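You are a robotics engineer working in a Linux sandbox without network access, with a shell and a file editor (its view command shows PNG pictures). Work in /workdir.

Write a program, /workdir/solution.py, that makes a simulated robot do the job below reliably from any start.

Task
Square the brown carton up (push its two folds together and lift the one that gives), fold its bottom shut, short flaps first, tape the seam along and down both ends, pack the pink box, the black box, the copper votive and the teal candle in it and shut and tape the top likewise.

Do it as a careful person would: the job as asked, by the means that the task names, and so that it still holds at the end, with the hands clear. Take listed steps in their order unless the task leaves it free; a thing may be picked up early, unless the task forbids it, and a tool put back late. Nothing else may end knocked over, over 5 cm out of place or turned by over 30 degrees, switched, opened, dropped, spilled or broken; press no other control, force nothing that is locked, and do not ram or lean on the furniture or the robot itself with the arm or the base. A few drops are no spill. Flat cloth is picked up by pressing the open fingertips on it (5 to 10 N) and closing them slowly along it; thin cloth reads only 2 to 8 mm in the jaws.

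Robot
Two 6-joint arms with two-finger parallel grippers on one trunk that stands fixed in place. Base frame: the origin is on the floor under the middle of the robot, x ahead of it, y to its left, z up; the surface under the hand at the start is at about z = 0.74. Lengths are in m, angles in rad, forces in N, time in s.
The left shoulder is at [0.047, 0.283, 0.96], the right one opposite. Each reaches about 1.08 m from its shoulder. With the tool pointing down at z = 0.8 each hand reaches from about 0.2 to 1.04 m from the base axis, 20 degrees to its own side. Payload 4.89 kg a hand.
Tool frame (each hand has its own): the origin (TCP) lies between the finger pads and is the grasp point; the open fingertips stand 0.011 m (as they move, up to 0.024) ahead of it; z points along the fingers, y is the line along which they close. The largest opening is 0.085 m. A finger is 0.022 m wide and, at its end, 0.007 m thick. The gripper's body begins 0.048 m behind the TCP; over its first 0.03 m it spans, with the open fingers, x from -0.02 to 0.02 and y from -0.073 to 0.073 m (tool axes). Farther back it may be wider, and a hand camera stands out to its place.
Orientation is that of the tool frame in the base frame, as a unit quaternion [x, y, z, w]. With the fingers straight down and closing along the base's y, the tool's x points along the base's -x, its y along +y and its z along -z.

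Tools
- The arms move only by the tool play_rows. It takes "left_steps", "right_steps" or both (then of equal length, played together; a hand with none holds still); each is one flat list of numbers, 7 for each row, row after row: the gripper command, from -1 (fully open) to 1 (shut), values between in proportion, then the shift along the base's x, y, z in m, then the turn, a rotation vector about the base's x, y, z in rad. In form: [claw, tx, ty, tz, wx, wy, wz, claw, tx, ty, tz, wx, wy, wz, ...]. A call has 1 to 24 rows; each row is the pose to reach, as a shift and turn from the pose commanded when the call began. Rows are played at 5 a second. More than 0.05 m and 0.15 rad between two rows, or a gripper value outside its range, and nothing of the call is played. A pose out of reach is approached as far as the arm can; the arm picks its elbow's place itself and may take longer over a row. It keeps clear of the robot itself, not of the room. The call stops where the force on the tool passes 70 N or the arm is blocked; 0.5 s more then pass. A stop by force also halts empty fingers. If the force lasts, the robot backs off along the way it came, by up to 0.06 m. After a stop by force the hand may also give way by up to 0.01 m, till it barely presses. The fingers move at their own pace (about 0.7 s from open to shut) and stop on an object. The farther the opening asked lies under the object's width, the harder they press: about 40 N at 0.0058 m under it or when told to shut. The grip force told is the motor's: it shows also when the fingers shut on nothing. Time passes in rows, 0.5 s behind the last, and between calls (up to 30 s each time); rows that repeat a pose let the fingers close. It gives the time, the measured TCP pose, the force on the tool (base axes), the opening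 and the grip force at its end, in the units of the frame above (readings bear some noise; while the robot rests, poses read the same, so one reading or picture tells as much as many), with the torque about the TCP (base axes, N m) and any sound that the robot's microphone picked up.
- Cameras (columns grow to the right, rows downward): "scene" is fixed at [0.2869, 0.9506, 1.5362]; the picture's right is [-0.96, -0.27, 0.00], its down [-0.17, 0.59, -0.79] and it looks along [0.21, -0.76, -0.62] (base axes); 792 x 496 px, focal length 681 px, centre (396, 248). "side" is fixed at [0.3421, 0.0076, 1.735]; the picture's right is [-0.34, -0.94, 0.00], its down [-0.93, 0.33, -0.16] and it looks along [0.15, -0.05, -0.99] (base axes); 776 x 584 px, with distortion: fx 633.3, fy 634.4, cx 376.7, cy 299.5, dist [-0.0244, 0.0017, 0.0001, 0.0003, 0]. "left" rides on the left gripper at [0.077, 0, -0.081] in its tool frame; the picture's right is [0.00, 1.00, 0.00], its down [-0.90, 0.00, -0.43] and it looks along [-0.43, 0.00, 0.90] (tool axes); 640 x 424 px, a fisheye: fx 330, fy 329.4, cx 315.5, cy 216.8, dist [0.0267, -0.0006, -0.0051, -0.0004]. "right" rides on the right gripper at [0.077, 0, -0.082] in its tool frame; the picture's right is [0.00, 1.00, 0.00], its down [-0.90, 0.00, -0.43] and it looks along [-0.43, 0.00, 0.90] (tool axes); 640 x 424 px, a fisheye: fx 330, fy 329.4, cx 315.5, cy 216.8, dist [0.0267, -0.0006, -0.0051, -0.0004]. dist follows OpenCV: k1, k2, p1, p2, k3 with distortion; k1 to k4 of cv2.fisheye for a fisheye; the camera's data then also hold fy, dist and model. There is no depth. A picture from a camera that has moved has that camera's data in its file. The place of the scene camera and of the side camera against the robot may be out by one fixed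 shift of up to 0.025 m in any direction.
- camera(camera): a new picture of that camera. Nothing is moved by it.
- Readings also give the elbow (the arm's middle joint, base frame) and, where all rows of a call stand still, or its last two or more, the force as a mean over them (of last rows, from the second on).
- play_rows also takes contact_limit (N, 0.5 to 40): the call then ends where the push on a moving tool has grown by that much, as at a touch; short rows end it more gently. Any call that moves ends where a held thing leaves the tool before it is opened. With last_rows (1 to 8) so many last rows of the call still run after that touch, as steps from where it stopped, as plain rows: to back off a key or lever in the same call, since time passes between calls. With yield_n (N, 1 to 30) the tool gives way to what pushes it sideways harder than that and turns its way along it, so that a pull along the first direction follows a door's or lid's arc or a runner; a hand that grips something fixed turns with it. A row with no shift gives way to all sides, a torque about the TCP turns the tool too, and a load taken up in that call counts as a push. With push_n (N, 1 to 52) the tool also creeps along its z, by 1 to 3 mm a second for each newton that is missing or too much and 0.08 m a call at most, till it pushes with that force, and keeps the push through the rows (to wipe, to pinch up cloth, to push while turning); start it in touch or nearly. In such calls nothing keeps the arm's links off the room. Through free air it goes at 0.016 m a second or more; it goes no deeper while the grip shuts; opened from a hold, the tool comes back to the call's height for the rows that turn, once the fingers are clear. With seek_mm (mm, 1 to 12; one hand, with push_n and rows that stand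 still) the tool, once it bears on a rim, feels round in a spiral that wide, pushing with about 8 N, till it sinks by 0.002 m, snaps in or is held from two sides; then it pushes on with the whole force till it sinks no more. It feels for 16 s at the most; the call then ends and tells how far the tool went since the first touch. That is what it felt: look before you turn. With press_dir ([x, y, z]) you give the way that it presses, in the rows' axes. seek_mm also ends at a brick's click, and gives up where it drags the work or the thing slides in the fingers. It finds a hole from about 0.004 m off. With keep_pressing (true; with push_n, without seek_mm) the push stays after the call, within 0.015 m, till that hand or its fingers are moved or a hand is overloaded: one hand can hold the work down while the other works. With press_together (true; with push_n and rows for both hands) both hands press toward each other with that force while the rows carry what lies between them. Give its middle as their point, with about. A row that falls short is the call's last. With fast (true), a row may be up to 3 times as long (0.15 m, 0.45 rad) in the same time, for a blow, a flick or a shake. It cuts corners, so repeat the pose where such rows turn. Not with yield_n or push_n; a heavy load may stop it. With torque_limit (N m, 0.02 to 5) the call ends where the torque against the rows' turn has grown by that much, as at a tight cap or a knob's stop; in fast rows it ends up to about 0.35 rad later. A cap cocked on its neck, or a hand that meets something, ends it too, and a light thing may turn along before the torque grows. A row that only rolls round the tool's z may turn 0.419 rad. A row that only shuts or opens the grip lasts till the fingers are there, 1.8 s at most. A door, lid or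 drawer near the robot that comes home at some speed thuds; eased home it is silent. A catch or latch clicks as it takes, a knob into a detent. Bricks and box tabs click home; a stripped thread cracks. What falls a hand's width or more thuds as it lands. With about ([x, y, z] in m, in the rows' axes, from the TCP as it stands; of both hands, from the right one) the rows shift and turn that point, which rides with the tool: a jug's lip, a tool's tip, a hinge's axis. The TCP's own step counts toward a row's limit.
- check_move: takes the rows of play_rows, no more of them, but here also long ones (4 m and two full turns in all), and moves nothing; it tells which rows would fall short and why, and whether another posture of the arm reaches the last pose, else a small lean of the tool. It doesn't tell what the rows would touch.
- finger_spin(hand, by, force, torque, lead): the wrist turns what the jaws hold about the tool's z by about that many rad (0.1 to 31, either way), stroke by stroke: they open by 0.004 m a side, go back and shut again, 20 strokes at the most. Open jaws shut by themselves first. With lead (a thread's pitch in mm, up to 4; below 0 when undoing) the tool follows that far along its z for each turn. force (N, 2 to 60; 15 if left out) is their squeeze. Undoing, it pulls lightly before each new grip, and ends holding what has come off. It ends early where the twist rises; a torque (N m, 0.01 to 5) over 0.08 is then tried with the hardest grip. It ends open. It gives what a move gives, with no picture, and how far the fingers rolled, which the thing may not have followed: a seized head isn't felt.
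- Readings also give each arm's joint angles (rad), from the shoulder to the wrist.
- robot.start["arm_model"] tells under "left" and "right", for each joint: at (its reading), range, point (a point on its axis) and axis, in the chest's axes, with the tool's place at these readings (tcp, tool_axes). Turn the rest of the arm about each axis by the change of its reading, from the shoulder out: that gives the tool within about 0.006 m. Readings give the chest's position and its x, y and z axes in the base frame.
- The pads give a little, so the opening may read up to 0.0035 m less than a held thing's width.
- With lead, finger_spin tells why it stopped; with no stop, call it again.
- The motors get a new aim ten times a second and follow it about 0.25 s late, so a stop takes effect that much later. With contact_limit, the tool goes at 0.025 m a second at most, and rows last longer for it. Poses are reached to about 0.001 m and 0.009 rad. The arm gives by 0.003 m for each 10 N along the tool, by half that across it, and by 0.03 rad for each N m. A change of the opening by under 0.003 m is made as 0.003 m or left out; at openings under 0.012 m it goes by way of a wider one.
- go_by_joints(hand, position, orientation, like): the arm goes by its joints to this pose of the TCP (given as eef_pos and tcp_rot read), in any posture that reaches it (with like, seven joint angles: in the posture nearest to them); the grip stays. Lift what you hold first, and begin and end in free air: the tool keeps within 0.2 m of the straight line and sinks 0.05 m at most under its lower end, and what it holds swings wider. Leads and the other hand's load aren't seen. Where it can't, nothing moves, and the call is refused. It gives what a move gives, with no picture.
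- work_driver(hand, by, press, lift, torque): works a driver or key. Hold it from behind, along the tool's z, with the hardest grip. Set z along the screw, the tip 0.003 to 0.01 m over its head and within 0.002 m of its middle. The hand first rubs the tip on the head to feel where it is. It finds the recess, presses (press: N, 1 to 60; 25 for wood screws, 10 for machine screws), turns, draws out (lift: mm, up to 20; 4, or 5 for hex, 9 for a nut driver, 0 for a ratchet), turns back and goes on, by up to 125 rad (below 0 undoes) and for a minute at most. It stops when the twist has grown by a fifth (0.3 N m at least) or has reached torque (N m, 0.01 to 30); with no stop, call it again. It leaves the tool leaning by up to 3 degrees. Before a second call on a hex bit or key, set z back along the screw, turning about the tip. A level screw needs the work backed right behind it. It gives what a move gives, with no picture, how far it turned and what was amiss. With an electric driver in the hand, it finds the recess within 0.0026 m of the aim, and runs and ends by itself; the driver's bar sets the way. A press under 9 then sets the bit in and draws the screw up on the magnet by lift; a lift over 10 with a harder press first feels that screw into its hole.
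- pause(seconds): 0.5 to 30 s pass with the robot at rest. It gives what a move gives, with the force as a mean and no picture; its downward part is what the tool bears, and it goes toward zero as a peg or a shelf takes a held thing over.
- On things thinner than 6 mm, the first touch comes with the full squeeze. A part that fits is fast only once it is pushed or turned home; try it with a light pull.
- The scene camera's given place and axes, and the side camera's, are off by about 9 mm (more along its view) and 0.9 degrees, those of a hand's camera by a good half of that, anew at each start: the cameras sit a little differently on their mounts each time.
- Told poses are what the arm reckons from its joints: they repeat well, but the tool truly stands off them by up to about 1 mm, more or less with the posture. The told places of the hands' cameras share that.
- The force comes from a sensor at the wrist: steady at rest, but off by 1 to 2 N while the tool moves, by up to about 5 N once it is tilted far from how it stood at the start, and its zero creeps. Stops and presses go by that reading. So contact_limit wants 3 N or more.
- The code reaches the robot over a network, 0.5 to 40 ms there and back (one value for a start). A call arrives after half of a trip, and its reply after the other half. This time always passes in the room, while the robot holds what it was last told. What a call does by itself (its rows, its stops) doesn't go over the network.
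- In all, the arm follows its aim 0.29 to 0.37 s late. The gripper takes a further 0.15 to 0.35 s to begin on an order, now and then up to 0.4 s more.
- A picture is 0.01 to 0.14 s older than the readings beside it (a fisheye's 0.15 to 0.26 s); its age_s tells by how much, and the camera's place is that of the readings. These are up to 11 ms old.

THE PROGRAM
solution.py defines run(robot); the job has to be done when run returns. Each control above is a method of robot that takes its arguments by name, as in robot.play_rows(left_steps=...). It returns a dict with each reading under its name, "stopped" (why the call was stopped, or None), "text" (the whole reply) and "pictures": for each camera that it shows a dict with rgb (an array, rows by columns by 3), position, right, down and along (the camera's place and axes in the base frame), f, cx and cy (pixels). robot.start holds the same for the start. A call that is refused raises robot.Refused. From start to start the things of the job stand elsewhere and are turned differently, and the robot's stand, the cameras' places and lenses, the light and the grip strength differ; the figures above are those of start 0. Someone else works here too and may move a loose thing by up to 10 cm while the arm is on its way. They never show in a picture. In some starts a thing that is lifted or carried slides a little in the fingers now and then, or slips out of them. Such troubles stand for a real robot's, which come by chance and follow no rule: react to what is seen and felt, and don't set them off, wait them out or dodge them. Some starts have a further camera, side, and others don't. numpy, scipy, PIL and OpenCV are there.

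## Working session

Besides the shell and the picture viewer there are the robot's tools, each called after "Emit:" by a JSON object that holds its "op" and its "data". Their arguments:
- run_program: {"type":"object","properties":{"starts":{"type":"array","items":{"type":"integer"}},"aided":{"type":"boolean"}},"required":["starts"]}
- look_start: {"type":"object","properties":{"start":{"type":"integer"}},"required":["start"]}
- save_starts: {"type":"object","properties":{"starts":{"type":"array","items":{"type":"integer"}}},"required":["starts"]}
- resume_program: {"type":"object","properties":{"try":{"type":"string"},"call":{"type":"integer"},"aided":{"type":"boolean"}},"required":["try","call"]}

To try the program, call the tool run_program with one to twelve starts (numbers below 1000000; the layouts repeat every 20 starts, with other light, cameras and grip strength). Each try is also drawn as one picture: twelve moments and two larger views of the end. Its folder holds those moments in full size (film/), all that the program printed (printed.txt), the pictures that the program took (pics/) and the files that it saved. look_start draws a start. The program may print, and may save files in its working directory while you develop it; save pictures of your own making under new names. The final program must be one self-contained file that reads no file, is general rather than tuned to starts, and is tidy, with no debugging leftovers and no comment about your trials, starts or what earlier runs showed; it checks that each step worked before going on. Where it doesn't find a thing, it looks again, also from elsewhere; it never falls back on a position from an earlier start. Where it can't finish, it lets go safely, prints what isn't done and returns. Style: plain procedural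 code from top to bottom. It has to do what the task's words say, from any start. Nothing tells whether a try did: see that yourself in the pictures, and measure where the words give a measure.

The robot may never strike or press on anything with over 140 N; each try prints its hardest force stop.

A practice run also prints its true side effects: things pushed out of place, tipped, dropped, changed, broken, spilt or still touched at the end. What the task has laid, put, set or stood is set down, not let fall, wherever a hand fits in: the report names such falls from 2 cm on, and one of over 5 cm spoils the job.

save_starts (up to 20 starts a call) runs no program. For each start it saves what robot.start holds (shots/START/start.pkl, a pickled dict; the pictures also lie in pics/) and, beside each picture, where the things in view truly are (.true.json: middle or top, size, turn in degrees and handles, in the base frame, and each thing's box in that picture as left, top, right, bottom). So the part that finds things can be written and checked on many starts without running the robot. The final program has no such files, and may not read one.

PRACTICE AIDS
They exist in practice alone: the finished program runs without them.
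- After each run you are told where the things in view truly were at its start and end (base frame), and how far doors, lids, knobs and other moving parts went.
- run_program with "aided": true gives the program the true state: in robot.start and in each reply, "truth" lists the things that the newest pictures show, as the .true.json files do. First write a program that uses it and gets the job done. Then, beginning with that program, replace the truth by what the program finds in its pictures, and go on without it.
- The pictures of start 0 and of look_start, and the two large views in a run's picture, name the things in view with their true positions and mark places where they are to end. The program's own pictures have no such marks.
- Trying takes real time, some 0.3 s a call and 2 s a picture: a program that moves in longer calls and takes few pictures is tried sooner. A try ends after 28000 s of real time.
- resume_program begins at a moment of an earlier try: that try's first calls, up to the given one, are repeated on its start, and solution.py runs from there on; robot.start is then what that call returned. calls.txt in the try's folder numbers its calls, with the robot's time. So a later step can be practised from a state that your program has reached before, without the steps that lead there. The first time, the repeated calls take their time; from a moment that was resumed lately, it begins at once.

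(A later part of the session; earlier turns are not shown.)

```bash
cd /workdir; cat src/p7_job.py src/p9_run.py
```

```text
# ---------------------------------------------------------------- feeling the way

NOTHING = np.zeros((0, 4))


def both(frame, path):
    """The left and the right hand's poses along a path of pairs in this frame."""
    return [[frame @ pair[i] for pair in path] for i in (0, 1)]


def nudged(hand, way):
    return shift(way) @ W['aim'][hand]


def bear(hand, way, wanted, tare, most=0.008):
    """Move a hand along way till it presses with about the wanted force. Returns how far that was."""
    gone = 0
    for _ in range(6):
        missing = wanted + (force(hand) - tare) @ way
        step = np.clip(np.clip(missing / 2500, -0.003, 0.002), -most - gone, most - gone)
        if abs(missing) < 1.5 or abs(step) < 0.0003:
            break
        must(move(**{hand: nudged(hand, step * way)}, hold=2), 'pressing')
        gone += step
    return gone


def withdraw(*hands, height=0.1):
    """Draw hands back along their fingers and up."""
    back = {hand: W['aim'][hand] @ up(-0.04) for hand in hands}
    must(move(**{hand: [T, up(height - 0.04) @ T] for hand, T in back.items()}, step=0.03), 'withdrawing')


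# ---------------------------------------------------------------- the goods

def holds_good():
    return W['reply']['right_finger_force'] > 3


def pick_up(name):
    """Lift a good with the right hand. Returns the frame that it was gripped in."""
    width = GOODS[name][2]
    for _ in range(6):
        frame, free = choose_grasp(name)
        trace('grasp', name, frame, free)
        travel(right=up(0.09) @ frame @ good_grip(name), right_gap=width + 0.016)
        if not still_there(name, ['right']):
            continue
        frame = W['things'][name] @ turn(Z, min((0, 180) if GOODS[name][1] else range(0, 360, 15),
                                                key=lambda spin: abs(wrap(heading(W['things'][name]) + spin - heading(frame)))))
        hand = frame @ good_grip(name)
        move(right=up(0.055) @ hand, hold=1)
        if not move(right=hand, contact_limit=7):
            grip(right=width - 0.003)
            if holds_good():
                W['load']['right'] = carried(inv(good_grip(name)), np.c_[np.concatenate(good_shape(name)[:1]) * (1, 1, 0.2), np.full(len(good_shape(name)[0]), 0.012)])
                if not move(right=up(0.12) @ hand, step=0.02, hold=1) and holds_good():
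                    return frame
                del W['load']['right']
        grip(right=width + 0.016)
        must(move(right=up(0.12) @ hand), 'leaving the ' + name)
    raise Stuck('the %s could not be picked up' % name)


def put_down(name, target, height):
    """Take the held good to that height over the target and set it down. Returns whether it got there."""
    hand = target @ good_grip(name)
    try:
        travel(right=up(height) @ hand, but=[name])
    except Stuck:
        if holds_good():
            raise
    if holds_good():
        stop = move(right=up(-0.006) @ hand, contact_limit=5)
        trace('set down', stop, W['at']['right'][2, 3] - hand[2, 3])
    there = holds_good()
    del W['load']['right']
    grip(right=GOODS[name][2] + 0.008)
    if there:
        back = W['aim']['right'] @ up(-0.04)
        must(move(right=[back, up(height - 0.04) @ back], step=0.025, hold=2), 'leaving the ' + name)
    return there


def set_aside(name):
    for _ in range(4):
        frame = pick_up(name)
        spot = choose_parking(name, frame)
        trace('parking', name, spot)
        if put_down(name, spot, 0.1):
            place_thing(name, spot)
            return
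        if not seek(name):
            break
    raise Stuck('the %s could not be put aside' % name)


# ---------------------------------------------------------------- squaring the carton up

def make_room():
    """Choose where to work, and move the goods that are in the way there. Returns where to square the carton up."""
    W['station'], W['spread'], work = choose_station()
    taken = goods_near(work, 0.012)
    place, near, more = choose_opening_place(W['things']['flat'], W['station'], taken)
    W['work'] = np.r_[work, more]
    trace('station', W['station'], W['spread'], 'place', place, taken, near)
    waiting = [name for name, in_way in zip(GOODS, taken | near) if in_way]
    if waiting:
        travel(left=vantage('left', W['things']['flat'][:3, 3] + 0.2 * Y, 0.42, -15))
    while waiting:
        name = max(waiting, key=lambda name: choose_grasp(name)[1])
        set_aside(name)
        waiting.remove(name)
    return place


def slide_flat(place):
    """Press on the flat carton with both hands and slide it there."""
    travel(*[W['things']['flat'] @ T for T in slide_pair(0.07)], left_gap=0, right_gap=0)
    if not still_there('flat', HANDS):
        return False
    flat = W['things']['flat']
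    must(move(*both(flat, [slide_pair(0.03)]), hold=2), 'coming down on the carton')
    tares = {hand: force(hand) for hand in HANDS}
    must(move(*both(flat, [slide_pair(0.009)]), step=0.008, hold=2), 'pressing on the carton')
    for hand in HANDS:
        bear(hand, -Z, 7, tares[hand], 0.005)
    pressing = [inv(flat) @ W['aim'][hand] for hand in HANDS]
    must(move(*[[blend(flat, place, share) @ T for share in np.linspace(0.2, 1, 5)] for T in pressing], step=0.008, hold=1), 'sliding the carton')
    place_thing('flat', place)
    must(move(*both(place, [slide_pair(0.07)]), step=0.02), 'leaving the carton')
    return True


def bend_walls(flat, most):
    """From the flat carton's folds, raise the upper fold and bend the walls over to the angle most."""
    def arc(angles, squeezes):
        return both(flat, [squaring_pair(*at) for at in zip(angles, squeezes)])

    must(move(*arc([2], [-0.005]), step=0.02, hold=2), 'going to the folds')
    tare = force('left')
    must(move(*arc([2], [0.0088]), step=0.003, hold=1), 'pushing the folds together')
    must(move(*arc([5, 8, 11, 14], [0.0088] * 4), step=0.015, hold=2), 'lifting the fold')
    if (force('left') - tare) @ flat[:3, 1] < 10:
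        return False
    angles = np.arange(18, 101, 4.1)
    must(move(*arc(angles, np.interp(angles, (14, 30, 45), (0.0088, 0.0007, 0))), step=0.015, hold=1), 'raising the fold')
    away = nudged('left', 0.04 * flat[:3, 1])
    must(move(left=[away, shift(0.08 * flat[:3, 1] + 0.15 * Z) @ away]), 'leaving the fold')
    angles = np.r_[np.linspace(104, most, 12), most, most, np.linspace(most, 70, 12)]
    must(move(right=arc(angles, 0 * angles)[1], step=0.025), 'bending the walls over')
    return True


def square_up():
    place = make_room()
    for _ in range(7):
        flat = W['things']['flat']
        if norm(flat[:3, 3] - place[:3, 3]) > 0.008 or abs(heading(flat) - heading(place)) > 2.5:
            if not slide_flat(place):
                place = make_room()
                continue
        travel(*[W['things']['flat'] @ up(0.06) @ T for T in squaring_pair(2, -0.005)], left_gap=0.05, right_gap=0.05)
        if not still_there('flat', HANDS):
            place = make_room()
            continue
        flat = W['things']['flat']
        if norm(flat[:3, 3] - place[:3, 3]) > 0.008 or abs(heading(flat) - heading(place)) > 2.5:
            continue
        bent = bend_walls(flat, 153)
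        if bent:
            place_carton('lying', flat @ SQUARED)
        must(move(**{hand: nudged(hand, 0.01 * SIDE[hand] * flat[:3, 1] + 0.07 * Z) for hand in HANDS}), 'leaving the folds')
        if bent and see_carton('lying'):
            return
        if not seek('flat'):
            break
    raise Stuck('the carton did not square up')


# ---------------------------------------------------------------- turning the carton

def carry_carton(path):
    """Both hands take the carton along a path of pairs. Returns whether they kept it."""
    W['load'] = dict.fromkeys(HANDS, NOTHING)
    stop = move(*zip(*path[:-1]), step=0.022) or move(*path[-1], step=0.012, hold=2)
    W['load'] = {}
    return not stop


def stand_on_end():
    for _ in range(4):
        lying = W['things']['carton']
        slant = max(SLANTS, key=lambda slant: min(upend_room(lying, W['station'], slant, obstacles('carton'))[0], 0.02))
        frames = upend_frames(lying, up(0.001) @ W['station'])
        travel(*[frames[0] @ T for T in pinch_pair(slant, 0.08)], left_gap=0.03, right_gap=0.03)
        if not move(*[frames[0] @ T for T in pinch_pair(slant)], contact_limit=8):
            grip(left=0, right=0)
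            if min(map(opening, HANDS)) > 0.0008 and carry_carton([[frame @ T for T in pinch_pair(slant)] for frame in frames[1:]]):
                place_carton('sleeve', W['station'])
        grip(left=0.03, right=0.03)
        must(move(*[W['aim'][hand] @ up(-0.07) for hand in HANDS], step=0.025), 'leaving the flaps')
        state = see_carton('sleeve', 'lying')
        if state == 'sleeve':
            return
        if state is None:
            break
    raise Stuck('the carton could not be stood on end')


def turn_over():
    states = ('bottom shut', 'on end', 'open')
    k = 0
    for _ in range(6):
        start = W['things']['carton']
        hover, near, tight = (tumble_path(k, start, up(0.001) @ W['station'], W['spread'], gap)[0] for gap in (0.03, 0.012, -0.002))
        travel(*[up(0.06) @ T for T in hover[0]], left_gap=0.06, right_gap=0.06)
        must(move(*near[0], step=0.02, hold=2), 'going to the walls')
        tares = {hand: force(hand) for hand in HANDS}
        must(move(*tight[0], step=0.005, hold=2), 'squeezing the walls')
        squeeze = np.mean([(force(hand) - tares[hand]) @ start[:3, 1] * SIDE[hand] for hand in HANDS])
        trace('squeeze', squeeze)
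        if carry_carton(tight[1:]):
            place_carton(states[k + 1], W['station'])
        across = unit(W['aim']['left'][:3, 3] - W['aim']['right'][:3, 3])
        must(move(*[[nudged(hand, SIDE[hand] * out * across + height * Z) for out, height in ((0.01, 0), (0.03, 0), (0.05, 0.08))] for hand in HANDS],
                  step=0.02), 'leaving the walls')
        state = see_carton(*states[k:k + 2])
        if state is None:
            break
        k = states.index(state)
        if k == 2:
            return
    raise Stuck('the carton could not be turned over')


# ---------------------------------------------------------------- shutting and taping

def fold_flaps(hinge):
    """Fold the short flaps, then the long ones; the right hand ends holding all of them down."""
    frame = W['things']['carton']
    splay = max(0, -W['bends'].min())
    short, left, right = short_flaps_path(hinge, splay), left_flap_path(hinge, splay), right_flap_path(hinge, splay)
    travel(*[frame @ T for T in short[0]], left_gap=0, right_gap=WIDE)
    must(move(*both(frame, short[1:2]), step=0.025), 'going to the short flaps')
    must(move(*both(frame, short[2:] + [[short[-1][0], up(-0.002) @ short[-1][1]]]), step=0.01, hold=2), 'folding the short flaps')
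    must(move(left=nudged('left', 0.04 * frame[:3, 0] + 0.07 * Z)), 'leaving the far flap')
    travel(left=frame @ left[0])
    must(move(left=frame @ left[1], step=0.025), 'going to the left flap')
    must(move(left=[frame @ T for T in left[2:] + [up(-0.006) @ left[-1]]], step=0.01, hold=2), 'folding the left flap')
    must(move(right=nudged('right', 0.11 * Z), step=0.03), 'leaving the short flaps')
    travel(right=frame @ right[0], right_gap=0.06)
    must(move(right=frame @ right[1], step=0.025), 'going to the right flap')
    must(move(right=[frame @ T for T in right[2:] + [up(-0.006) @ right[-1]]], step=0.01, hold=2), 'folding the right flap')
    must(move(left=nudged('left', 0.05 * frame[:3, 1] + 0.08 * Z), step=0.03, hold=2), 'leaving the left flap')
    place_carton('bottom shut' if hinge == BOTTOM_UP else 'top shut', frame)


def gun_slant(gun):
    """The steepest slant of the hand, up to the one that the gun hangs at, with which it reaches the handle."""
    def free(slant):
        poses = [gun_grip(slant), gun_grip(slant) @ up(-0.06), up(0.05) @ gun_grip(slant) @ up(-0.06), up(0.15) @ gun_grip(slant)]
        return least_room(gun[None], [leg(poses, gaps=(0.06, 0))], obstacles('gun'))[0]

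    return max((30, 25, 20, 15, 10, 5, 0, -5), key=lambda slant: min(free(slant), 0.015))


def holds_gun():
    return 0.015 < opening('left') < 0.03


def fetch_gun():
    for _ in range(6):
        slant = gun_slant(W['things']['gun'])
        trace('gun slant', slant)
        travel(left=up(0.05) @ W['things']['gun'] @ gun_grip(slant) @ up(-0.06), left_gap=0.06)
        if not still_there('gun', ['left']):
            continue
        hand = W['things']['gun'] @ gun_grip(slant)
        move(left=hand @ up(-0.045), hold=1)
        if not move(left=hand, contact_limit=7):
            grip(left=0)
            if holds_gun():
                W['load']['left'] = np.r_[gun_load(GUN_LEAN), gun_load(38)]
                if not move(left=up(0.15) @ hand, step=0.02, hold=1) and holds_gun():
                    W['gun home'] = W['things']['gun']
                    del W['blocks']['gun']
                    return
                del W['load']['left']
        grip(left=0.06)
        withdraw('left')
    raise Stuck('the tape gun could not be picked up')


def return_gun():
    home = W['gun home']
    hand = home @ gun_grip(gun_slant(home))
    travel(left=up(0.15) @ hand)
    must(move(left=up(0.02) @ hand, step=0.015, hold=2), 'lowering the tape gun')
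    move(left=up(-0.002) @ hand, contact_limit=8)
    del W['load']['left']
    grip(left=0.06)
    withdraw('left')
    place_thing('gun', home)


def lay_tape(hinge):
    """Roll the tape up the near end, along the seam and down the far end, and cut it."""
    frame = W['things']['carton']
    ahead = frame[:3, 0]

    def roll(*points, step=0.008):
        must(move(left=[frame @ taping_pose(hinge, *point) for point in points], step=step, hold=2), 'taping')

    travel(left=frame @ taping_pose(hinge, -0.16, -0.03, 15))
    roll((-0.13, -0.047, 15), step=0.015)
    tare = force('left')
    roll((-0.118, -0.047, 15), step=0.005)
    near = -0.118 + bear('left', ahead, 4.5, tare, 0.014)
    roll((near, 0.002, 15), (near - 0.002, 0.012, 12), (near + 0.003, 0.018, 8), (near + 0.014, 0.018, 4), (near + 0.018, 0.014, 0), step=0.005)
    top = 0.014 - bear('left', -Z, 8, tare)
    roll((-0.07, top, -3), (-0.04, top, -5))
    top -= bear('left', -Z, 8, tare, 0.003)
    lifted = nudged('right', 0.04 * Z)
    must(move(right=[lifted, shift(-0.11 * frame[:3, 1]) @ lifted]), 'leaving the seam')
    W['grip']['right'] = 0
    must(move(right=up(0.03) @ frame @ side_hold(hinge), hold=2), 'going to the side')
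    must(move(right=frame @ side_hold(hinge), step=0.008, hold=2), 'holding the carton')
    for x, pitch in ((-0.04, -5), (0.02, -5), (0.06, -20), (0.09, -50)):
        roll((x, top, pitch))
        top -= bear('left', -Z, 7, tare, 0.003)
    far = near + 0.229
    roll((far - 0.01, top, -50), (far + 0.001, top, -50), (far + 0.006, top - 0.008, -50), (far + 0.003, top - 0.016, -50), (far + 0.001, top - 0.023, -50), step=0.005)
    far += 0.001 - bear('left', -ahead, 4.5, tare, 0.006)
    roll((far, top - 0.062, -50))
    trace('near, top, far', near, top, far)
    W['heard'] = []
    for pitch in (-42, -37, -32, -27):
        roll((far + 0.0005 * max(pitch + 40, 0), top - 0.062, pitch))
        if 'snap' in ' '.join(W['heard']):
            break
    roll((far + 0.03, top - 0.045, pitch), (far + 0.06, top + 0.03, pitch), step=0.015)
    withdraw('right')


def shut_and_tape(hinge):
    fold_flaps(hinge)
    fetch_gun()
    lay_tape(hinge)
    return_gun()


# ---------------------------------------------------------------- packing

def splay_flaps():
    frame = W['things']['carton']
    for out in (X, Y):
        path = splay_path(out)
        travel(*[frame @ T for T in path[0]], left_gap=0, right_gap=0)
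        must(move(*both(frame, path[1:2]), step=0.02), 'going between the flaps')
        must(move(*both(frame, path[2:]), step=0.01, hold=2), 'bending the flaps out')
        must(move(*both(frame, path[4:1:-2] + path[:1]), step=0.02), 'leaving the flaps')
    place_carton('splayed', frame)
    if not see_carton('splayed'):
        raise Stuck('the open carton is not to be found')


def pack(name):
    for _ in range(4):
        pick_up(name)
        if put_down(name, W['things']['carton'] @ packed_pose(name), 0.21):
            del W['blocks'][name]
            look('right')
            return
        if not seek(name):
            break
    raise Stuck('the %s could not be packed' % name)


def pack_goods():
    frame = W['things']['carton']
    others = [up(height) @ frame @ packed_pose(name) @ good_grip(name) for name in GOODS for height in (0, 0.21)]
    travel(left=vantage('left', apply(frame, 0.1 * Z), 0.45, -15, others))
    for name in GOODS:
        pack(name)
    if not see_carton('splayed'):
        raise Stuck('the packed carton is not to be found')


STEPS = [('survey', survey), ('square', square_up), ('upend', stand_on_end),
         ('fold', lambda: fold_flaps(BOTTOM_UP)), ('gun', fetch_gun), ('tape', lambda: lay_tape(BOTTOM_UP)), ('return', lambda: (return_gun(), see_carton('bottom shut'))),
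         ('flip', turn_over), ('splay', splay_flaps), ('pack', pack_goods),
         ('fold', lambda: fold_flaps(UPRIGHT)), ('gun', fetch_gun), ('tape', lambda: lay_tape(UPRIGHT)), ('return', lambda: (return_gun(), see_carton('top shut')))]
```

```bash
cd /workdir; cat src/p3_fit.py src/p6_plan.py
```

```text
# ---------------------------------------------------------------- finding things by their outlines

def ramp(value, low, high):
    return np.clip((value - low) / (high - low), 0, 1)


def printed(light):
    """How much fine bright print there is about each pixel."""
    light = np.nan_to_num(light)
    return cv2.blur(cv2.morphologyEx(light, cv2.MORPH_TOPHAT, np.ones((5, 5))), (11, 11))


# How much a pixel looks like each kind of thing, from its log red/green, log blue/green and log brightness.
TONES = {
    'card': lambda r, b, l: ramp(r - b, 0.08, 0.38) * ramp(-b - 0.5 * r, -0.06, 0.03),
    'tape': lambda r, b, l: ramp(r - b, 0.55, 0.8) * ramp(-b, 0.3, 0.45),
    'red': lambda r, b, l: ramp(r + 0.6 * b, 0.1, 0.55) * ramp(b, 0.3, 0.1),
    'pink': lambda r, b, l: ramp(r + b, 0.03, 0.13) * ramp(b, -0.03, 0.02) * ramp(l, -0.6, -0.3),
    'teal': lambda r, b, l: ramp(-r, 0.08, 0.38) * ramp(b, 0.2, 0.1),
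    'black': lambda r, b, l: np.maximum(ramp(-l, 0.15, 0.65), ramp(printed(l), 0.03, 0.1)) * ramp(np.abs(r + b / 2), 0.15, 0.07),
    'copper': lambda r, b, l: ramp(r, 0.05, 0.25) * ramp(r + b, -0.04, 0.06) * ramp(b, 0.03, -0.02) * ramp(r, 0.8, 0.65),
    'grey': lambda r, b, l: ramp(np.hypot(r, b), 0.2, 0.08) * ramp(l, -0.7, -0.35),
    'paper': lambda r, b, l: ramp(l, 0.0, 0.25) * ramp(r - b, 0.02, 0.07) * ramp(r - b, 0.33, 0.22),
    'any': lambda r, b, l: np.dstack([2.5 * r, 2.5 * b, l]),
}


def tone(view, kind):
    if kind not in view:
        red, green, blue = np.moveaxis(np.log(view['colours']), -1, 0)
        view[kind] = TONES[kind](red - green, blue - green, green).astype(np.float32)
    return view[kind]


def contrast(inner, outer, kind):
    return np.tanh(2 * norm(inner - outer, axis=-1)) if kind == 'any' else inner - outer


def rectangle(x0, x1, y0, y1, z):
    return vec((x0, y0, z), (x1, y0, z), (x1, y1, z), (x0, y1, z))


def disc(x, y, radius, z):
    angles = np.arange(0, 360, 15)
    return np.c_[x + radius * cos(angles), y + radius * sin(angles), np.full(24, z)]


def prism(top, depth):
    """The faces of a solid that reaches this far down from its top face."""
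    return [top] + [vec(a, b, b - depth * Z, a - depth * Z) for a, b in zip(top, np.roll(top, -1, 0))]


def outline(faces):
    """Points along the faces' edges, as weights on the faces' corners; and for each its edge's way and outward way."""
    corners = np.concatenate(faces)
    spacing = np.ptp(corners, axis=0).max() / 24
    weights, ways, outs, first = [], [], [], 0
    for face in faces:
        for i, (a, b) in enumerate(zip(face, np.roll(face, -1, 0))):
            count, way, radial = int(norm(b - a) / spacing) + 1, unit(b - a), a - face.mean(0)
            row = np.zeros((count, len(corners)))
            row[:, first + (i + 1) % len(face)] = (np.arange(count) + 0.5) / count
            row[:, first + i] = 1 - row.sum(1)
            weights.append(row)
            ways += [way] * count
            outs += [unit(radial - way * (radial @ way))] * count
        first += len(face)
    return np.concatenate(weights), vec(ways), vec(outs)


def silhouette(view, faces):
    filled = np.zeros(view['raw'].shape[:2], np.uint8)
    for face in faces:
        border = np.linspace(face, np.roll(face, -1, 0), 6, axis=1).reshape(-1, 3)
        cv2.fillPoly(filled, [np.round(project(view, border) * 16).astype(np.int32)], 1, shift=4)
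    return filled


def cover(views, faces):
    """The views without what these faces fill."""
    return [dict({key: value for key, value in view.items() if key not in TONES},
                 colours=np.where(silhouette(view, faces)[..., None], np.float32('nan'), view['colours'])) for view in views]


def rim(view, faces, points, ways, outs):
    """The points' pixels and outward normals, and which of them lie on the solid's silhouette."""
    pixels = project(view, points)
    normals = unit(project(view, points + 0.001 * ways) - pixels)[:, ::-1] * [1, -1]
    normals *= np.sign(np.sum(normals * (project(view, points + 0.001 * outs) - pixels), 1))[:, None]
    beyond = sample(silhouette(view, faces).astype(np.float32), pixels[:, None] + normals[:, None] * [[2.5], [4.5]])
    return pixels, normals, beyond.max(1) < 0.5


def grid(x, y, half_x, half_y, step):
    """Points on the table's plane round x, y."""
    xs, ys = (middle + step * np.arange(-round(half / step), round(half / step) + 1) for middle, half in ((x, half_x), (y, half_y)))
    return np.stack(np.meshgrid(xs, ys, [TABLE]), -1).reshape(-1, 3)


def search(faces, kind, views, places, yaws, inset, near=None):
    """The x, y and yaw at which the shape is most plainly of its kind inside and not outside, and its score.

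    A solid is judged by the silhouette that it shows at the pose near; flat faces need no such pose."""
    weights, ways, outs = outline(faces)
    points = weights @ np.concatenate(faces)
    places = places[:, None]
    picks = [np.arange(len(points)) for _ in views]
    if near is not None:
        placed = [apply(near, face) for face in faces]
        picks = [np.flatnonzero(rim(view, placed, apply(near, points), ways @ near[:3, :3].T, outs @ near[:3, :3].T)[2]) for view in views]

    def score(origins, axes, most):
        total, count = np.zeros(len(origins)), np.zeros(len(origins))
        for view, pick in zip(views, picks):
            pick = pick[np.linspace(0, len(pick) - 1, min(most, len(pick))).astype(int)]
            if len(pick):
                inner, outer = (sample(tone(view, kind), project(view, origins + (points + s * inset * outs)[pick] @ axes)) for s in (-1, 1))
                steps = contrast(inner, outer, kind)
                total += np.nansum(steps, 1)
                count += np.isfinite(steps).sum(1) + 0.1 * len(pick)
        return total / np.maximum(count, 1)

    turns = np.stack([turn(Z, yaw)[:3, :3].T for yaw in yaws])
    rough = np.stack([score(places, axes, 12) for axes in turns])
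    which_yaw, which_place = np.unravel_index(np.argsort(-rough, axis=None)[:400], rough.shape)
    fine = score(places[which_place], turns[which_yaw], 100)
    best = fine.argmax()
    return vec(*places[which_place[best], 0, :2], yaws[which_yaw[best]]), fine[best]


def fit(shape, kind, views, start, trust=(), reaches=(10, 6, 3, 3), frame=flat_pose):
    """Move a shape (x, y, yaw, then the shape's own values, each known to about trust) onto its edges in the views.

    Returns the values, and the share of its visible outline that then lies on an edge."""
    def faces_at(values):
        return [apply(frame(*values[:3]), face) for face in shape(*values[3:])]

    values = vec(start)
    scale = vec(0.05, 0.05, 30, *trust)
    for reach in reaches:
        faces = faces_at(values)
        weights, ways, outs = outline(faces)
        offsets = np.arange(-reach - 1.5, reach + 1.6, 0.5)
        middles, edges, visible = offsets[3:-3], [], 0
        for view in views:
            pixels, normals, outside = rim(view, faces, weights @ np.concatenate(faces), ways, outs)
            profile = sample(tone(view, kind), pixels[:, None] + offsets[:, None] * normals[:, None])
            drop = contrast(profile[:, :-6], profile[:, 6:], kind)
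            if kind == 'any':
                outside |= weights[:, :len(faces[0])].any(1)
            outside &= np.isfinite(drop).all(1)
            drop = np.nan_to_num(drop).clip(0)
            peak = middles[(drop * (1 - 0.4 * np.abs(middles) / reach)).argmax(1)]
            drop = drop ** 2 * (np.abs(middles - peak[:, None]) < 2.1)
            found = pixels + normals * (drop @ middles / (drop.sum(1) + 1e-9))[:, None]
            good = outside & (drop.max(1) > 0.06)
            edges.append((view, weights[good], found[good], normals[good]))
            visible += outside.sum()

        def misses(trial):
            corners = np.concatenate(faces_at(trial))
            return np.concatenate([np.sum((project(view, w @ corners) - found) * normals, 1) for view, w, found, normals in edges]
                                  + [(trial - start) / scale])

        values = least_squares(misses, values, x_scale=scale, loss='cauchy', f_scale=reach / 4, max_nfev=12).x
    return values, (np.abs(misses(values)[:-len(values)]) < 1.8).sum() / (visible + 5)


# ---------------------------------------------------------------- the things

# Half the carton's length and width between its walls' middles, the flaps' length, and the height of the
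# long flaps' hinges when it stands on its open top flaps and when it stands on its shut bottom.
LONG, SHORT, FLAP, BOTTOM_UP, UPRIGHT = 0.107, 0.082, 0.081, 0.182, 0.105
LYING = pose((0.1315, 0, 0.0837), np.c_[Y, -Z, -X])

# name: (tone, length (0 if round), width, height)
GOODS = {'pink box': ('pink', 0.09, 0.048, 0.046), 'black box': ('black', 0.08, 0.045, 0.034),
         'copper votive': ('copper', 0, 0.05, 0.062), 'teal candle': ('teal', 0, 0.048, 0.066)}


def flat_shape():
    return (prism(rectangle(-0.1315, 0.1315, -0.182, 0.022, 0.012), 0.009) + prism(rectangle(-0.1315, 0.1315, 0, 0.182, 0.0035), 0.0035)
            + [rectangle(-0.128, 0.128, 0.02, 0.182, 0.009), rectangle(-0.05, 0.05, -0.186, 0.186, 0.008)])


def carton_shape(hinge, shear, *bends):
    """The set-up carton with its upper flaps (far, left, near, right) bent inward by so many degrees."""
    skew = np.eye(3)
    skew[1, 0] = np.tan(np.radians(shear))
    faces = []
    for out, bend in zip((X, Y, -X, -Y), bends):
        along = np.cross(Z, out)
        half, width, top = (LONG, SHORT, hinge - 0.0035) if out[0] else (SHORT, LONG, hinge)
        crease, way = out * (half + 0.001) + top * Z, FLAP * (Z * cos(bend) - out * sin(bend))
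        faces.append(vec([crease + s * (width + 0.001) * along - z * Z for s, z in ((-1, 0), (1, 0), (1, top), (-1, top))]) @ skew)
        faces.append(vec([crease + s * (width - 0.005) * along + k * way for s, k in ((-1, 0), (1, 0), (1, 1), (-1, 1))]) @ skew)
    return faces


def good_shape(name):
    _, length, width, height = GOODS[name]
    if length:
        return prism(rectangle(-length / 2, length / 2, -width / 2, width / 2, height), height)
    return prism(disc(0, 0, width / 2, height), 0.01)


def gun_shape():
    return [disc(0.037, 0.0095, 0.0385, 0.054)] + prism(rectangle(-0.1535, -0.027, -0.029, -0.007, 0.041), 0.024)


def leaflet_shape():
    return [vec((-0.0965, -0.21, 0.002), (0.0965, -0.21, 0.265), (0.0965, 0.21, 0.265), (-0.0965, 0.21, 0.002))]


def table_shape():
    return [rectangle(0, 0.6, 0, 0.9, 0)]


def hull(T, points):
    """An obstacle, as the planes round these points of frame T."""
    return np.unique(ConvexHull(apply(T, points)).equations.round(6), axis=0)


def place_thing(name, T):
    """Note where a thing is, and the room that it takes."""
    W['things'][name] = T
    if name in GOODS:
        top = good_shape(name)[0] if GOODS[name][1] else disc(0, 0, GOODS[name][2] * 0.53, GOODS[name][3])[::3]
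        W['blocks'][name] = hull(T, np.r_[top, top * (1, 1, 0)])
    elif name == 'gun':
        rim = (-0.155, -0.031), (-0.155, -0.005), (0.02, 0.066), (0.06, 0.066), (0.1, 0.03), (0.158, -0.04), (0.15, -0.067)
        W['blocks'][name] = hull(T, [(x, y, z) for x, y in rim for z in (0, 0.058)])
    elif name == 'leaflet':
        W['blocks'][name] = hull(T, np.r_[rectangle(-0.1, 0.1, -0.212, 0.212, 0), rectangle(0.09, 0.1, -0.212, 0.212, 0.268)])
    elif name == 'table':
        W['blocks']['lamp beside it'] = block(T @ shift(0.455, -0.28, -0.7), (0.05, 0.34, 1.0))
        W['blocks']['its far end'] = hull(T, np.r_[rectangle(0, 0.6, 0.86, 1.7, 0), rectangle(0, 0.6, 1.15, 1.7, 0.35)])
    elif name == 'flat':
        W['blocks']['carton'] = block(T, (0.263, 0.372, 0.013))


# ---------------------------------------------------------------- choosing where to work

def leg(left=None, right=None, gaps=(0, 0), load=None):
    """A stretch of work to be checked for room: each hand's poses and opening, and what the left hand carries."""
    poses = {hand: np.reshape(T, (-1, 4, 4)) for hand, T in zip(HANDS, (left, right)) if T is not None}
    return poses, dict(zip(HANDS, gaps)), {'left': load}


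def least_room(frames, legs, blocks, least=None):
    """For each frame, the least room that the arms have on these legs; frames with none are not followed up."""
    least = np.full(len(frames), 0.04) if least is None else least.copy()
    for poses, gaps, loads in legs:
        alive = np.flatnonzero(least > 0)
        for part in np.array_split(alive, len(alive) // 400 + 1) if len(alive) else ():
            q = {hand: solve_joints(hand, frames[part, None] @ T) for hand, T in poses.items()}
            free = room(q, blocks, gaps, loads).min(1)
            for angles in q.values():
                free[(np.abs(np.diff(angles, axis=1)) > 2.6).any((1, 2))] = -1
            least[part] = np.minimum(least[part], free)
    return least


def low_balls(legs, bulk):
    """Those balls, of the hands on these legs and of the carton's bulk, that come low enough to meet a good."""
    balls = np.concatenate([bulk] + [carried(T, hand_balls(gaps[hand])).reshape(-1, 4) for poses, gaps, _ in legs for hand, T in poses.items()])
    return balls[balls[:, 2] - balls[:, 3] < 0.085]


def goods_near(balls, margin):
    """For each good, whether it stands within this margin of balls[..., n, 4]."""
    return np.stack([ball_gap(balls, [W['blocks'][name]]) < margin for name in GOODS], -1)


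def table_room(frames, x, y):
    """How far a rectangle of these half sizes stays inside the table's front and right edges."""
    corners = carried(inv(W['things']['table']) @ frames, np.c_[rectangle(-x, x, -y, y, 0), np.zeros(4)])
    return corners[..., :2].min((-1, -2))


def closing_legs(hinge, splay):
    short = short_flaps_path(hinge, splay)
    left, right = left_flap_path(hinge, splay), right_flap_path(hinge, splay)
    return [leg(*zip(*[short[i] for i in (1, 5, -1)]), gaps=(0, WIDE)), leg([left[1], left[-1]], short[-1][1], (0, WIDE)),
            leg(left[-1], [right[1], right[-1]], (0, 0.06))]


def taping_legs(hinge):
    first = [taping_pose(hinge, *at) for at in ((-0.14, -0.047, 15), (-0.045, 0.012, -3))]
    second = [taping_pose(hinge, *at) for at in ((-0.04, 0.012, -5), (0.09, 0.012, -52), (0.125, -0.052, -52), (0.14, -0.04, -35))]
    return [leg(second, side_hold(hinge), (0.022, 0), gun_load(GUN_LEAN)),
            leg(first, right_flap_path(hinge, 0)[-1], (0.022, 0.06), gun_load(GUN_LEAN))]


def tumble_legs(spread):
    base = up(TABLE)
    return [leg(*zip(*[[inv(base) @ T for T in pair] for pair in tumble_path(k, base, base, spread, 0.012)[0][::5]]), gaps=(0.06, 0.06))
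            for k in (1, 0)]


def packing_legs():
    splays = [leg(*zip(*splay_path(out)[1::5])) for out in (X, Y)]
    return splays + [leg(right=[up(h) @ packed_pose(name) @ good_grip(name) for h in (0, 0.2)], gaps=(0, 0.055)) for name in GOODS]


def choose_station():
    """Where to fold, tape and pack the carton, the way to squeeze it there, and the low balls of that work."""
    places = grid(0.54, 0.08, 0.2, 0.2, 0.02)
    frames = vec([pose(place) @ turn(Z, yaw) for place in places for yaw in range(-8, 49, 8)])
    fixed = obstacles('carton', *GOODS)
    bulk = np.r_[box_balls(0.125, 0.1, 0.01, 0.26), box_balls(0.145, 0.12, 0.15, 0.19), box_balls(0.145, 0.09, 0.02, 0.2)]
    least = np.minimum(table_room(frames, 0.115, 0.09), ball_gap(carried(frames, bulk), fixed)).clip(max=0.02)
    least = least_room(frames, taping_legs(UPRIGHT) + taping_legs(BOTTOM_UP), obstacles('carton', 'gun', *GOODS), least)
    legs = closing_legs(UPRIGHT, 25) + closing_legs(BOTTOM_UP, 0) + packing_legs()
    least = least_room(frames, legs, fixed, least)
    options = []
    for spread in (45, 32):
        free = least_room(frames, tumble_legs(spread), fixed, least)
        around = uniform_filter(free.clip(0).reshape(21, 21, -1), 3, mode='constant').ravel()
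        balls = low_balls(tumble_legs(spread) + taping_legs(BOTTOM_UP), bulk)
        for i in np.flatnonzero(free > 0):
            placed = carried(frames[i], balls)
            options.append((free[i] + around[i] - 0.006 * goods_near(placed, 0.012).sum(), frames[i], spread, placed))
    if not options:
        raise Stuck('no place to work at')
    return max(options, key=lambda option: option[0])[1:]


def upend_room(lying, station, slant, blocks):
    """The least room while the sleeve is taken from where it lies to the station, and the low balls of that."""
    frames = upend_frames(lying, station)
    pairs = [[frames[0] @ T for T in pinch_pair(slant, 0.07)]] + [[frame @ T for T in pinch_pair(slant)] for frame in frames[:2] + frames[3::2] + frames[-1:]]
    legs = [leg(*zip(*pairs, [station @ T for T in pinch_pair(slant, 0.06)]), gaps=(0.03, 0.03))]
    bulk = carried(vec(frames), box_balls(0.11, 0.085, 0.002, 0.26))
    free = min(least_room(np.eye(4)[None], legs, blocks)[0], ball_gap(bulk[1:], blocks).min())
    lowered = [({hand: up(-TABLE) @ T for hand, T in poses.items()}, gaps, loads) for poses, gaps, loads in legs]
    return free, low_balls(lowered, bulk[1:].reshape(-1, 4) - (0, 0, TABLE, 0)) + (0, 0, TABLE, 0)


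SLANTS = (45, 55, 65)
SQUARED = shift(0, -0.073, 0)


def choose_opening_place(flat, station, taken):
    """Where to square the flat carton up, as near as may be to where it lies, and the goods that are then in the way."""
    frames = vec([pose(place) @ turn(Z, heading(flat) + spin) for place in grid(*flat[:2, 3], 0.16, 0.14, 0.02) for spin in range(-32, 33, 8)])
    way, spin = norm(frames[:, :2, 3] - flat[:2, 3], axis=1), np.tile(np.abs(range(-32, 33, 8)), len(frames) // 9)
    slid = way + spin > 1e-6
    fixed = obstacles('carton', *GOODS)
    sheet = np.c_[np.concatenate([np.linspace(a, b, 14) for face in [rectangle(-0.131, 0.131, -0.185, 0.185, 0.006)]
                                  for a, b in zip(face, np.roll(face, -1, 0))]), np.zeros(56)]
    arcs = [squaring_pair(2, -0.006)] + [squaring_pair(angle, 0) for angle in (14, 45, 100)]
    legs = [leg(*zip(*arcs), gaps=(0.05, 0.05)), leg(right=[squaring_pair(angle, 0)[1] for angle in (70, 125, 155)], gaps=(0, 0.05))]
    least = np.where(slid, ball_gap(carried(frames, sheet), fixed) - 0.006, 1)
    least = least_room(frames, legs, fixed, np.minimum(least, table_room(frames, 0.07, 0.19)).clip(max=0.02))
    least[slid] = least_room(frames, [leg(*slide_pair(0.01))], fixed, least)[slid] - 0.006
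    alive = np.flatnonzero(least > 0.002)
    near = goods_near(carried(frames[alive], low_balls(legs, sheet[:0])), 0.004)
    near[slid[alive]] |= goods_near(carried(frames[alive][slid[alive]], low_balls(legs, sheet)), 0.008)
    for share in (0.25, 0.5, 0.75):
        passing = vec([blend(flat, T, share) for T in frames[alive]]).reshape(-1, 4, 4)
        near |= goods_near(carried(passing, sheet), 0.0) & slid[alive, None]
    costs = slid[alive] + 8 * way[alive] + 0.02 * spin[alive] + 1.5 * (near & ~taken).sum(1) + 60 * (0.012 - least[alive]).clip(0)
    options = []
    for k in np.argsort(costs):
        if options and costs[k] > min(option[0] for option in options):
            break
        frame = frames[alive[k]]
        free, balls = max((upend_room(frame @ SQUARED, station, slant, fixed) for slant in SLANTS), key=lambda found: found[0])
        if free > 0.004 and ball_gap(carried(blend(flat, frame, 0.5), sheet), fixed) > -0.002:
            more = goods_near(balls, 0.008) & ~near[k]
            options.append((costs[k] + 1.5 * (more & ~taken).sum() + 100 * max(0.015 - free, 0), frame, near[k] | more,
                            np.r_[balls, carried(frame, low_balls(legs, sheet)), carried(blend(flat, frame, 0.5), sheet)]))
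    if not options:
        raise Stuck('no place to square the carton up at')
    return min(options, key=lambda option: option[0])[1:]


def choose_grasp(name):
    """The good's frame, turned the way that it is best gripped, and the fingers' room there."""
    _, length, width, _ = GOODS[name]
    frames = vec([W['things'][name] @ turn(Z, spin) for spin in range(0, 360, 180 if length else 15)])
    legs = [leg(right=[up(height) @ good_grip(name) for height in (0, 0.03, 0.08, 0.2)], gaps=(0, width + 0.016))]
    free = least_room(frames, legs, obstacles(name))
    twist = np.abs(solve_joints('right', frames @ good_grip(name))[:, 5])
    best = np.argmax(np.minimum(free, 0.015) - 0.001 * np.nan_to_num(twist, nan=9))
    return frames[best], free[best]


def choose_parking(name, frame):
    """A spot for a good that is out of the way of all the work."""
    places = table_places(0.02)
    local = apply(inv(W['things']['table']), places)
    apart = (norm(places[:, None, :2] - W['work'][:, :2], axis=-1) - W['work'][:, 3]).min(1) - 0.06
    others = ball_gap(np.c_[places + 0.01 * Z, np.full(len(places), 0.055)][:, None], obstacles(name))
    least = np.min([apart, others, local[:, :2].min(1) - 0.035, 0.56 - local[:, 0]], 0).clip(max=0.03)
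    frames = vec([pose(place) @ turn(Z, heading(frame) + spin) for place in places for spin in (0, -45, 45, -90, 90)])
    legs = [leg(right=[up(height) @ good_grip(name) for height in (0, 0.2)], gaps=(0, GOODS[name][2] + 0.016))]
    carton = block(W['station'], (0.3, 0.25, 0.19))
    least = least_room(frames, legs, obstacles(name) + [carton], np.repeat(least, 5))
    if least.max() <= 0:
        raise Stuck('no place to put the %s aside' % name)
    return frames[np.argmax(np.where(least > 0, least - 0.04 * norm(frames[:, :3, 3] - frame[:3, 3], axis=1), -1))]
```

```bash
cd /workdir; grep -n "x \* 1.0" src/x_dev.py; ./mk 13
```

```text
11:        return np.round(x * 1.0, 3) if isinstance(x, (float, np.ndarray, np.floating)) else x
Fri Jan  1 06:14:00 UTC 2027
```

Emit:
{"op": "run_program", "data": {"starts": [0,17], "aided": true}}

```text
start 0: the program ran to its end; ended at 78 s after 35 calls; force stops 1, the hardest at 73 N; side effects: carton right is still touched; picture: runs/025_start0/film.png
truly, at the start (base frame, m): brown carton middle [0.545, 0.16, 0.742], turned -90.0 degrees; pink box middle [0.465, -0.274, 0.763], turned 117.0 degrees; brown carton inside top [0.5, 0.16, 0.823], turned -90.0 degrees; black box middle [0.645, -0.255, 0.757], turned 0.0 degrees; copper votive middle [0.512, -0.15, 0.771], turned 135.0 degrees; teal candle middle [0.559, -0.283, 0.773], turned 24.0 degrees; brown carton left top flap middle [0.632, 0.185, 0.748], turned to 0.0 degrees (shut 90.0, open 0.0); brown carton front top flap middle [0.636, 0.16, 0.742], turned to 0.0 degrees (shut 90.0, open 0.0); brown carton left wall middle [0.545, 0.185, 0.748], turned to 2.0 degrees (shut 90.0, open 0.0); red tape gun middle [0.549, 0.374, 0.769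], turned 10.0 degrees; carton leaflet middle [0.884, 0.08, 0.873], turned -90.0 degrees; brown carton left bottom flap middle [0.458, 0.185, 0.748], turned to 0.0 degrees (shut 90.0, open 0.0); brown carton back top flap middle [0.636, 0.0, 0.751], turned to 0.0 degrees (shut 90.0, open 0.0); brown carton front bottom flap middle [0.454, 0.16, 0.742], turned to 0.0 degrees (shut 90.0, open 0.0); brown carton back wall middle [0.545, 0.0, 0.751], turned to 178.0 degrees (shut 90.0, open 0.0); brown carton right top flap middle [0.632, -0.025, 0.745], turned to -0.0 degrees (shut 90.0, open 0.0)
truly, at the end (base frame, m): brown carton middle [0.554, 0.015, 0.742], turned -89.0 degrees; pink box middle [0.465, -0.274, 0.763], turned 117.0 degrees; brown carton inside top [0.51, 0.014, 0.823], turned -89.0 degrees; black box middle [0.645, -0.255, 0.757], turned 0.0 degrees; copper votive middle [0.78, -0.22, 0.771], turned 135.0 degrees; teal candle middle [0.559, -0.283, 0.773], turned 24.0 degrees; brown carton right wall middle [0.555, -0.035, 0.801], turned to 135.0 degrees (shut 90.0, open 0.0); brown carton back wall middle [0.553, 0.128, 0.858], turned to 45.0 degrees (shut 90.0, open 0.0); brown carton right bottom flap middle [0.468, -0.036, 0.801], turned to -0.0 degrees (shut 90.0, open 0.0); brown carton right top flap middle [0.642, -0.034, 0.801], turned to -0.0 degrees (shut 90.0, open 0.0); brown carton left wall middle [0.553, 0.177, 0.799], turned to 135.0 degrees (shut 90.0, open 0.0); brown carton left bottom flap middle [0.465, 0.177, 0.799], turned to -0.0 degrees (shut 90.0, open 0.0); brown carton back bottom flap middle [0.462, 0.127, 0.858], turned to 0.0 degrees (shut 90.0, open 0.0); brown carton back top flap middle [0.645, 0.129, 0.858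], turned to 0.0 degrees (shut 90.0, open 0.0); brown carton left top flap middle [0.64, 0.178, 0.799], turned to -0.0 degrees (shut 90.0, open 0.0); brown carton front bottom flap middle [0.463, 0.014, 0.742], turned to 0.0 degrees (shut 90.0, open 0.0)
truly, parts that move: brown carton left top flap turns from 90 (shut) to 0 (open) degrees: 0 at the start, 0 to 0 on the way, -0 at the end; brown carton front top flap turns from 90 (shut) to 0 (open) degrees: 0 at the start, 0 to 0.3 on the way, 0.3 at the end; brown carton left wall turns from 90 (shut) to 0 (open) degrees: 2 at the start, 2 to 135 on the way, 135 at the end; brown carton left bottom flap turns from 90 (shut) to 0 (open) degrees: 0 at the start, 0 to 0 on the way, -0 at the end; brown carton back top flap turns from 90 (shut) to 0 (open) degrees: 0 at the start, 0 to 0 on the way, 0 at the end; brown carton front bottom flap turns from 90 (shut) to 0 (open) degrees: 0 at the start, 0 to 0 on the way, 0 at the end; brown carton back wall turns from 90 (shut) to 0 (open) degrees: 178 at the start, 45 to 178 on the way, 45 at the end; brown carton right top flap turns from 90 (shut) to 0 (open) degrees: -0 at the start, -0 to -0 on the way, -0 at the end
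FAILED 1 square Stuck('bending the walls over: stopped in row 13 (right hand): the force on the tool passed its limit at 73 N (the readings are from after the stop); the commanded pose is now the measured one') t=78

start 17: the program ran to its end; ended at 289 s after 129 calls; force stops 0; side effects: none; picture: runs/025_start17/film.png
truly, at the start (base frame, m): brown carton middle [0.572, 0.183, 0.742], turned -89.0 degrees; pink box middle [0.569, -0.149, 0.763], turned -9.0 degrees; brown carton inside top [0.527, 0.182, 0.823], turned -89.0 degrees; black box middle [0.55, -0.246, 0.757], turned -49.0 degrees; copper votive middle [0.395, -0.101, 0.771], turned 59.0 degrees; teal candle middle [0.367, -0.264, 0.773], turned 177.0 degrees; red tape gun middle [0.547, 0.402, 0.769], turned 5.0 degrees; video lamp switch middle [0.75, -0.502, 1.033], slid to 0.008 (shut 0.0, open 0.008); brown carton left top flap middle [0.659, 0.21, 0.748], turned to 0.0 degrees (shut 90.0, open 0.0); brown carton left wall middle [0.571, 0.209, 0.748], turned to 2.0 degrees (shut 90.0, open 0.0); brown carton right top flap middle [0.663, 0.0, 0.745], turned to -0.0 degrees (shut 90.0, open 0.0); brown carton right wall middle [0.576, -0.002, 0.745], turned to 2.0 degrees (shut 90.0, open 0.0); carton leaflet middle [0.851, -0.006, 0.873], turned -92.0 degrees; brown carton front top flap middle [0.663, 0.185, 0.742], turned to 0.0 degrees (shut 90.0, open 0.0); brown carton back top flap middle [0.667, 0.026, 0.751], turned to 0.0 degrees (shut 90.0, open 0.0); brown carton back wall middle [0.575, 0.024, 0.751], turned to 178.0 degrees (shut 90.0, open 0.0)
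truly, at the end (base frame, m): brown carton middle [0.511, 0.163, 0.836], turned 16.0 degrees; pink box middle [0.569, -0.149, 0.763], turned -9.0 degrees; brown carton inside top [0.533, 0.085, 0.789], turned 16.0 degrees; black box middle [0.55, -0.246, 0.757], turned -49.0 degrees; copper votive middle [0.395, -0.101, 0.771], turned 59.0 degrees; teal candle middle [0.367, -0.264, 0.773], turned 177.0 degrees; brown carton front top flap middle [0.511, 0.16, 0.927], turned to 0.8 degrees (shut 90.0, open 0.0); brown carton back top flap middle [0.556, 0.004, 0.923], turned to 1.4 degrees (shut 90.0, open 0.0); brown carton left top flap middle [0.431, 0.053, 0.921], turned to 0.2 degrees (shut 90.0, open 0.0); brown carton right top flap middle [0.636, 0.112, 0.921], turned to 1.3 degrees (shut 90.0, open 0.0); brown carton back wall middle [0.556, 0.006, 0.832], turned to 90.1 degrees (shut 90.0, open 0.0); brown carton left wall middle [0.431, 0.055, 0.834], turned to 89.9 degrees (shut 90.0, open 0.0)
truly, parts that move: video lamp switch slides from 0 (shut) to 8 (open) mm: 8 at the start, 8 to 8 on the way, 8 at the end; brown carton left top flap turns from 90 (shut) to 0 (open) degrees: 0 at the start, 0 to 0.2 on the way, 0.2 at the end; brown carton left wall turns from 90 (shut) to 0 (open) degrees: 2 at the start, 2 to 135 on the way, 89.9 at the end; brown carton right top flap turns from 90 (shut) to 0 (open) degrees: -0 at the start, -0 to 1.4 on the way, 1.3 at the end; brown carton right wall turns from 90 (shut) to 0 (open) degrees: 2 at the start, 2 to 92.3 on the way, 89.9 at the end; brown carton front top flap turns from 90 (shut) to 0 (open) degrees: 0 at the start, 0 to 2.5 on the way, 0.8 at the end; brown carton back top flap turns from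 90 (shut) to 0 (open) degrees: 0 at the start, 0 to 2.7 on the way, 1.4 at the end; brown carton back wall turns from 90 (shut) to 0 (open) degrees: 178 at the start, 45 to 178 on the way, 90.1 at the end
FAILED 7 flip Stuck('the carton could not be turned over') t=288
```

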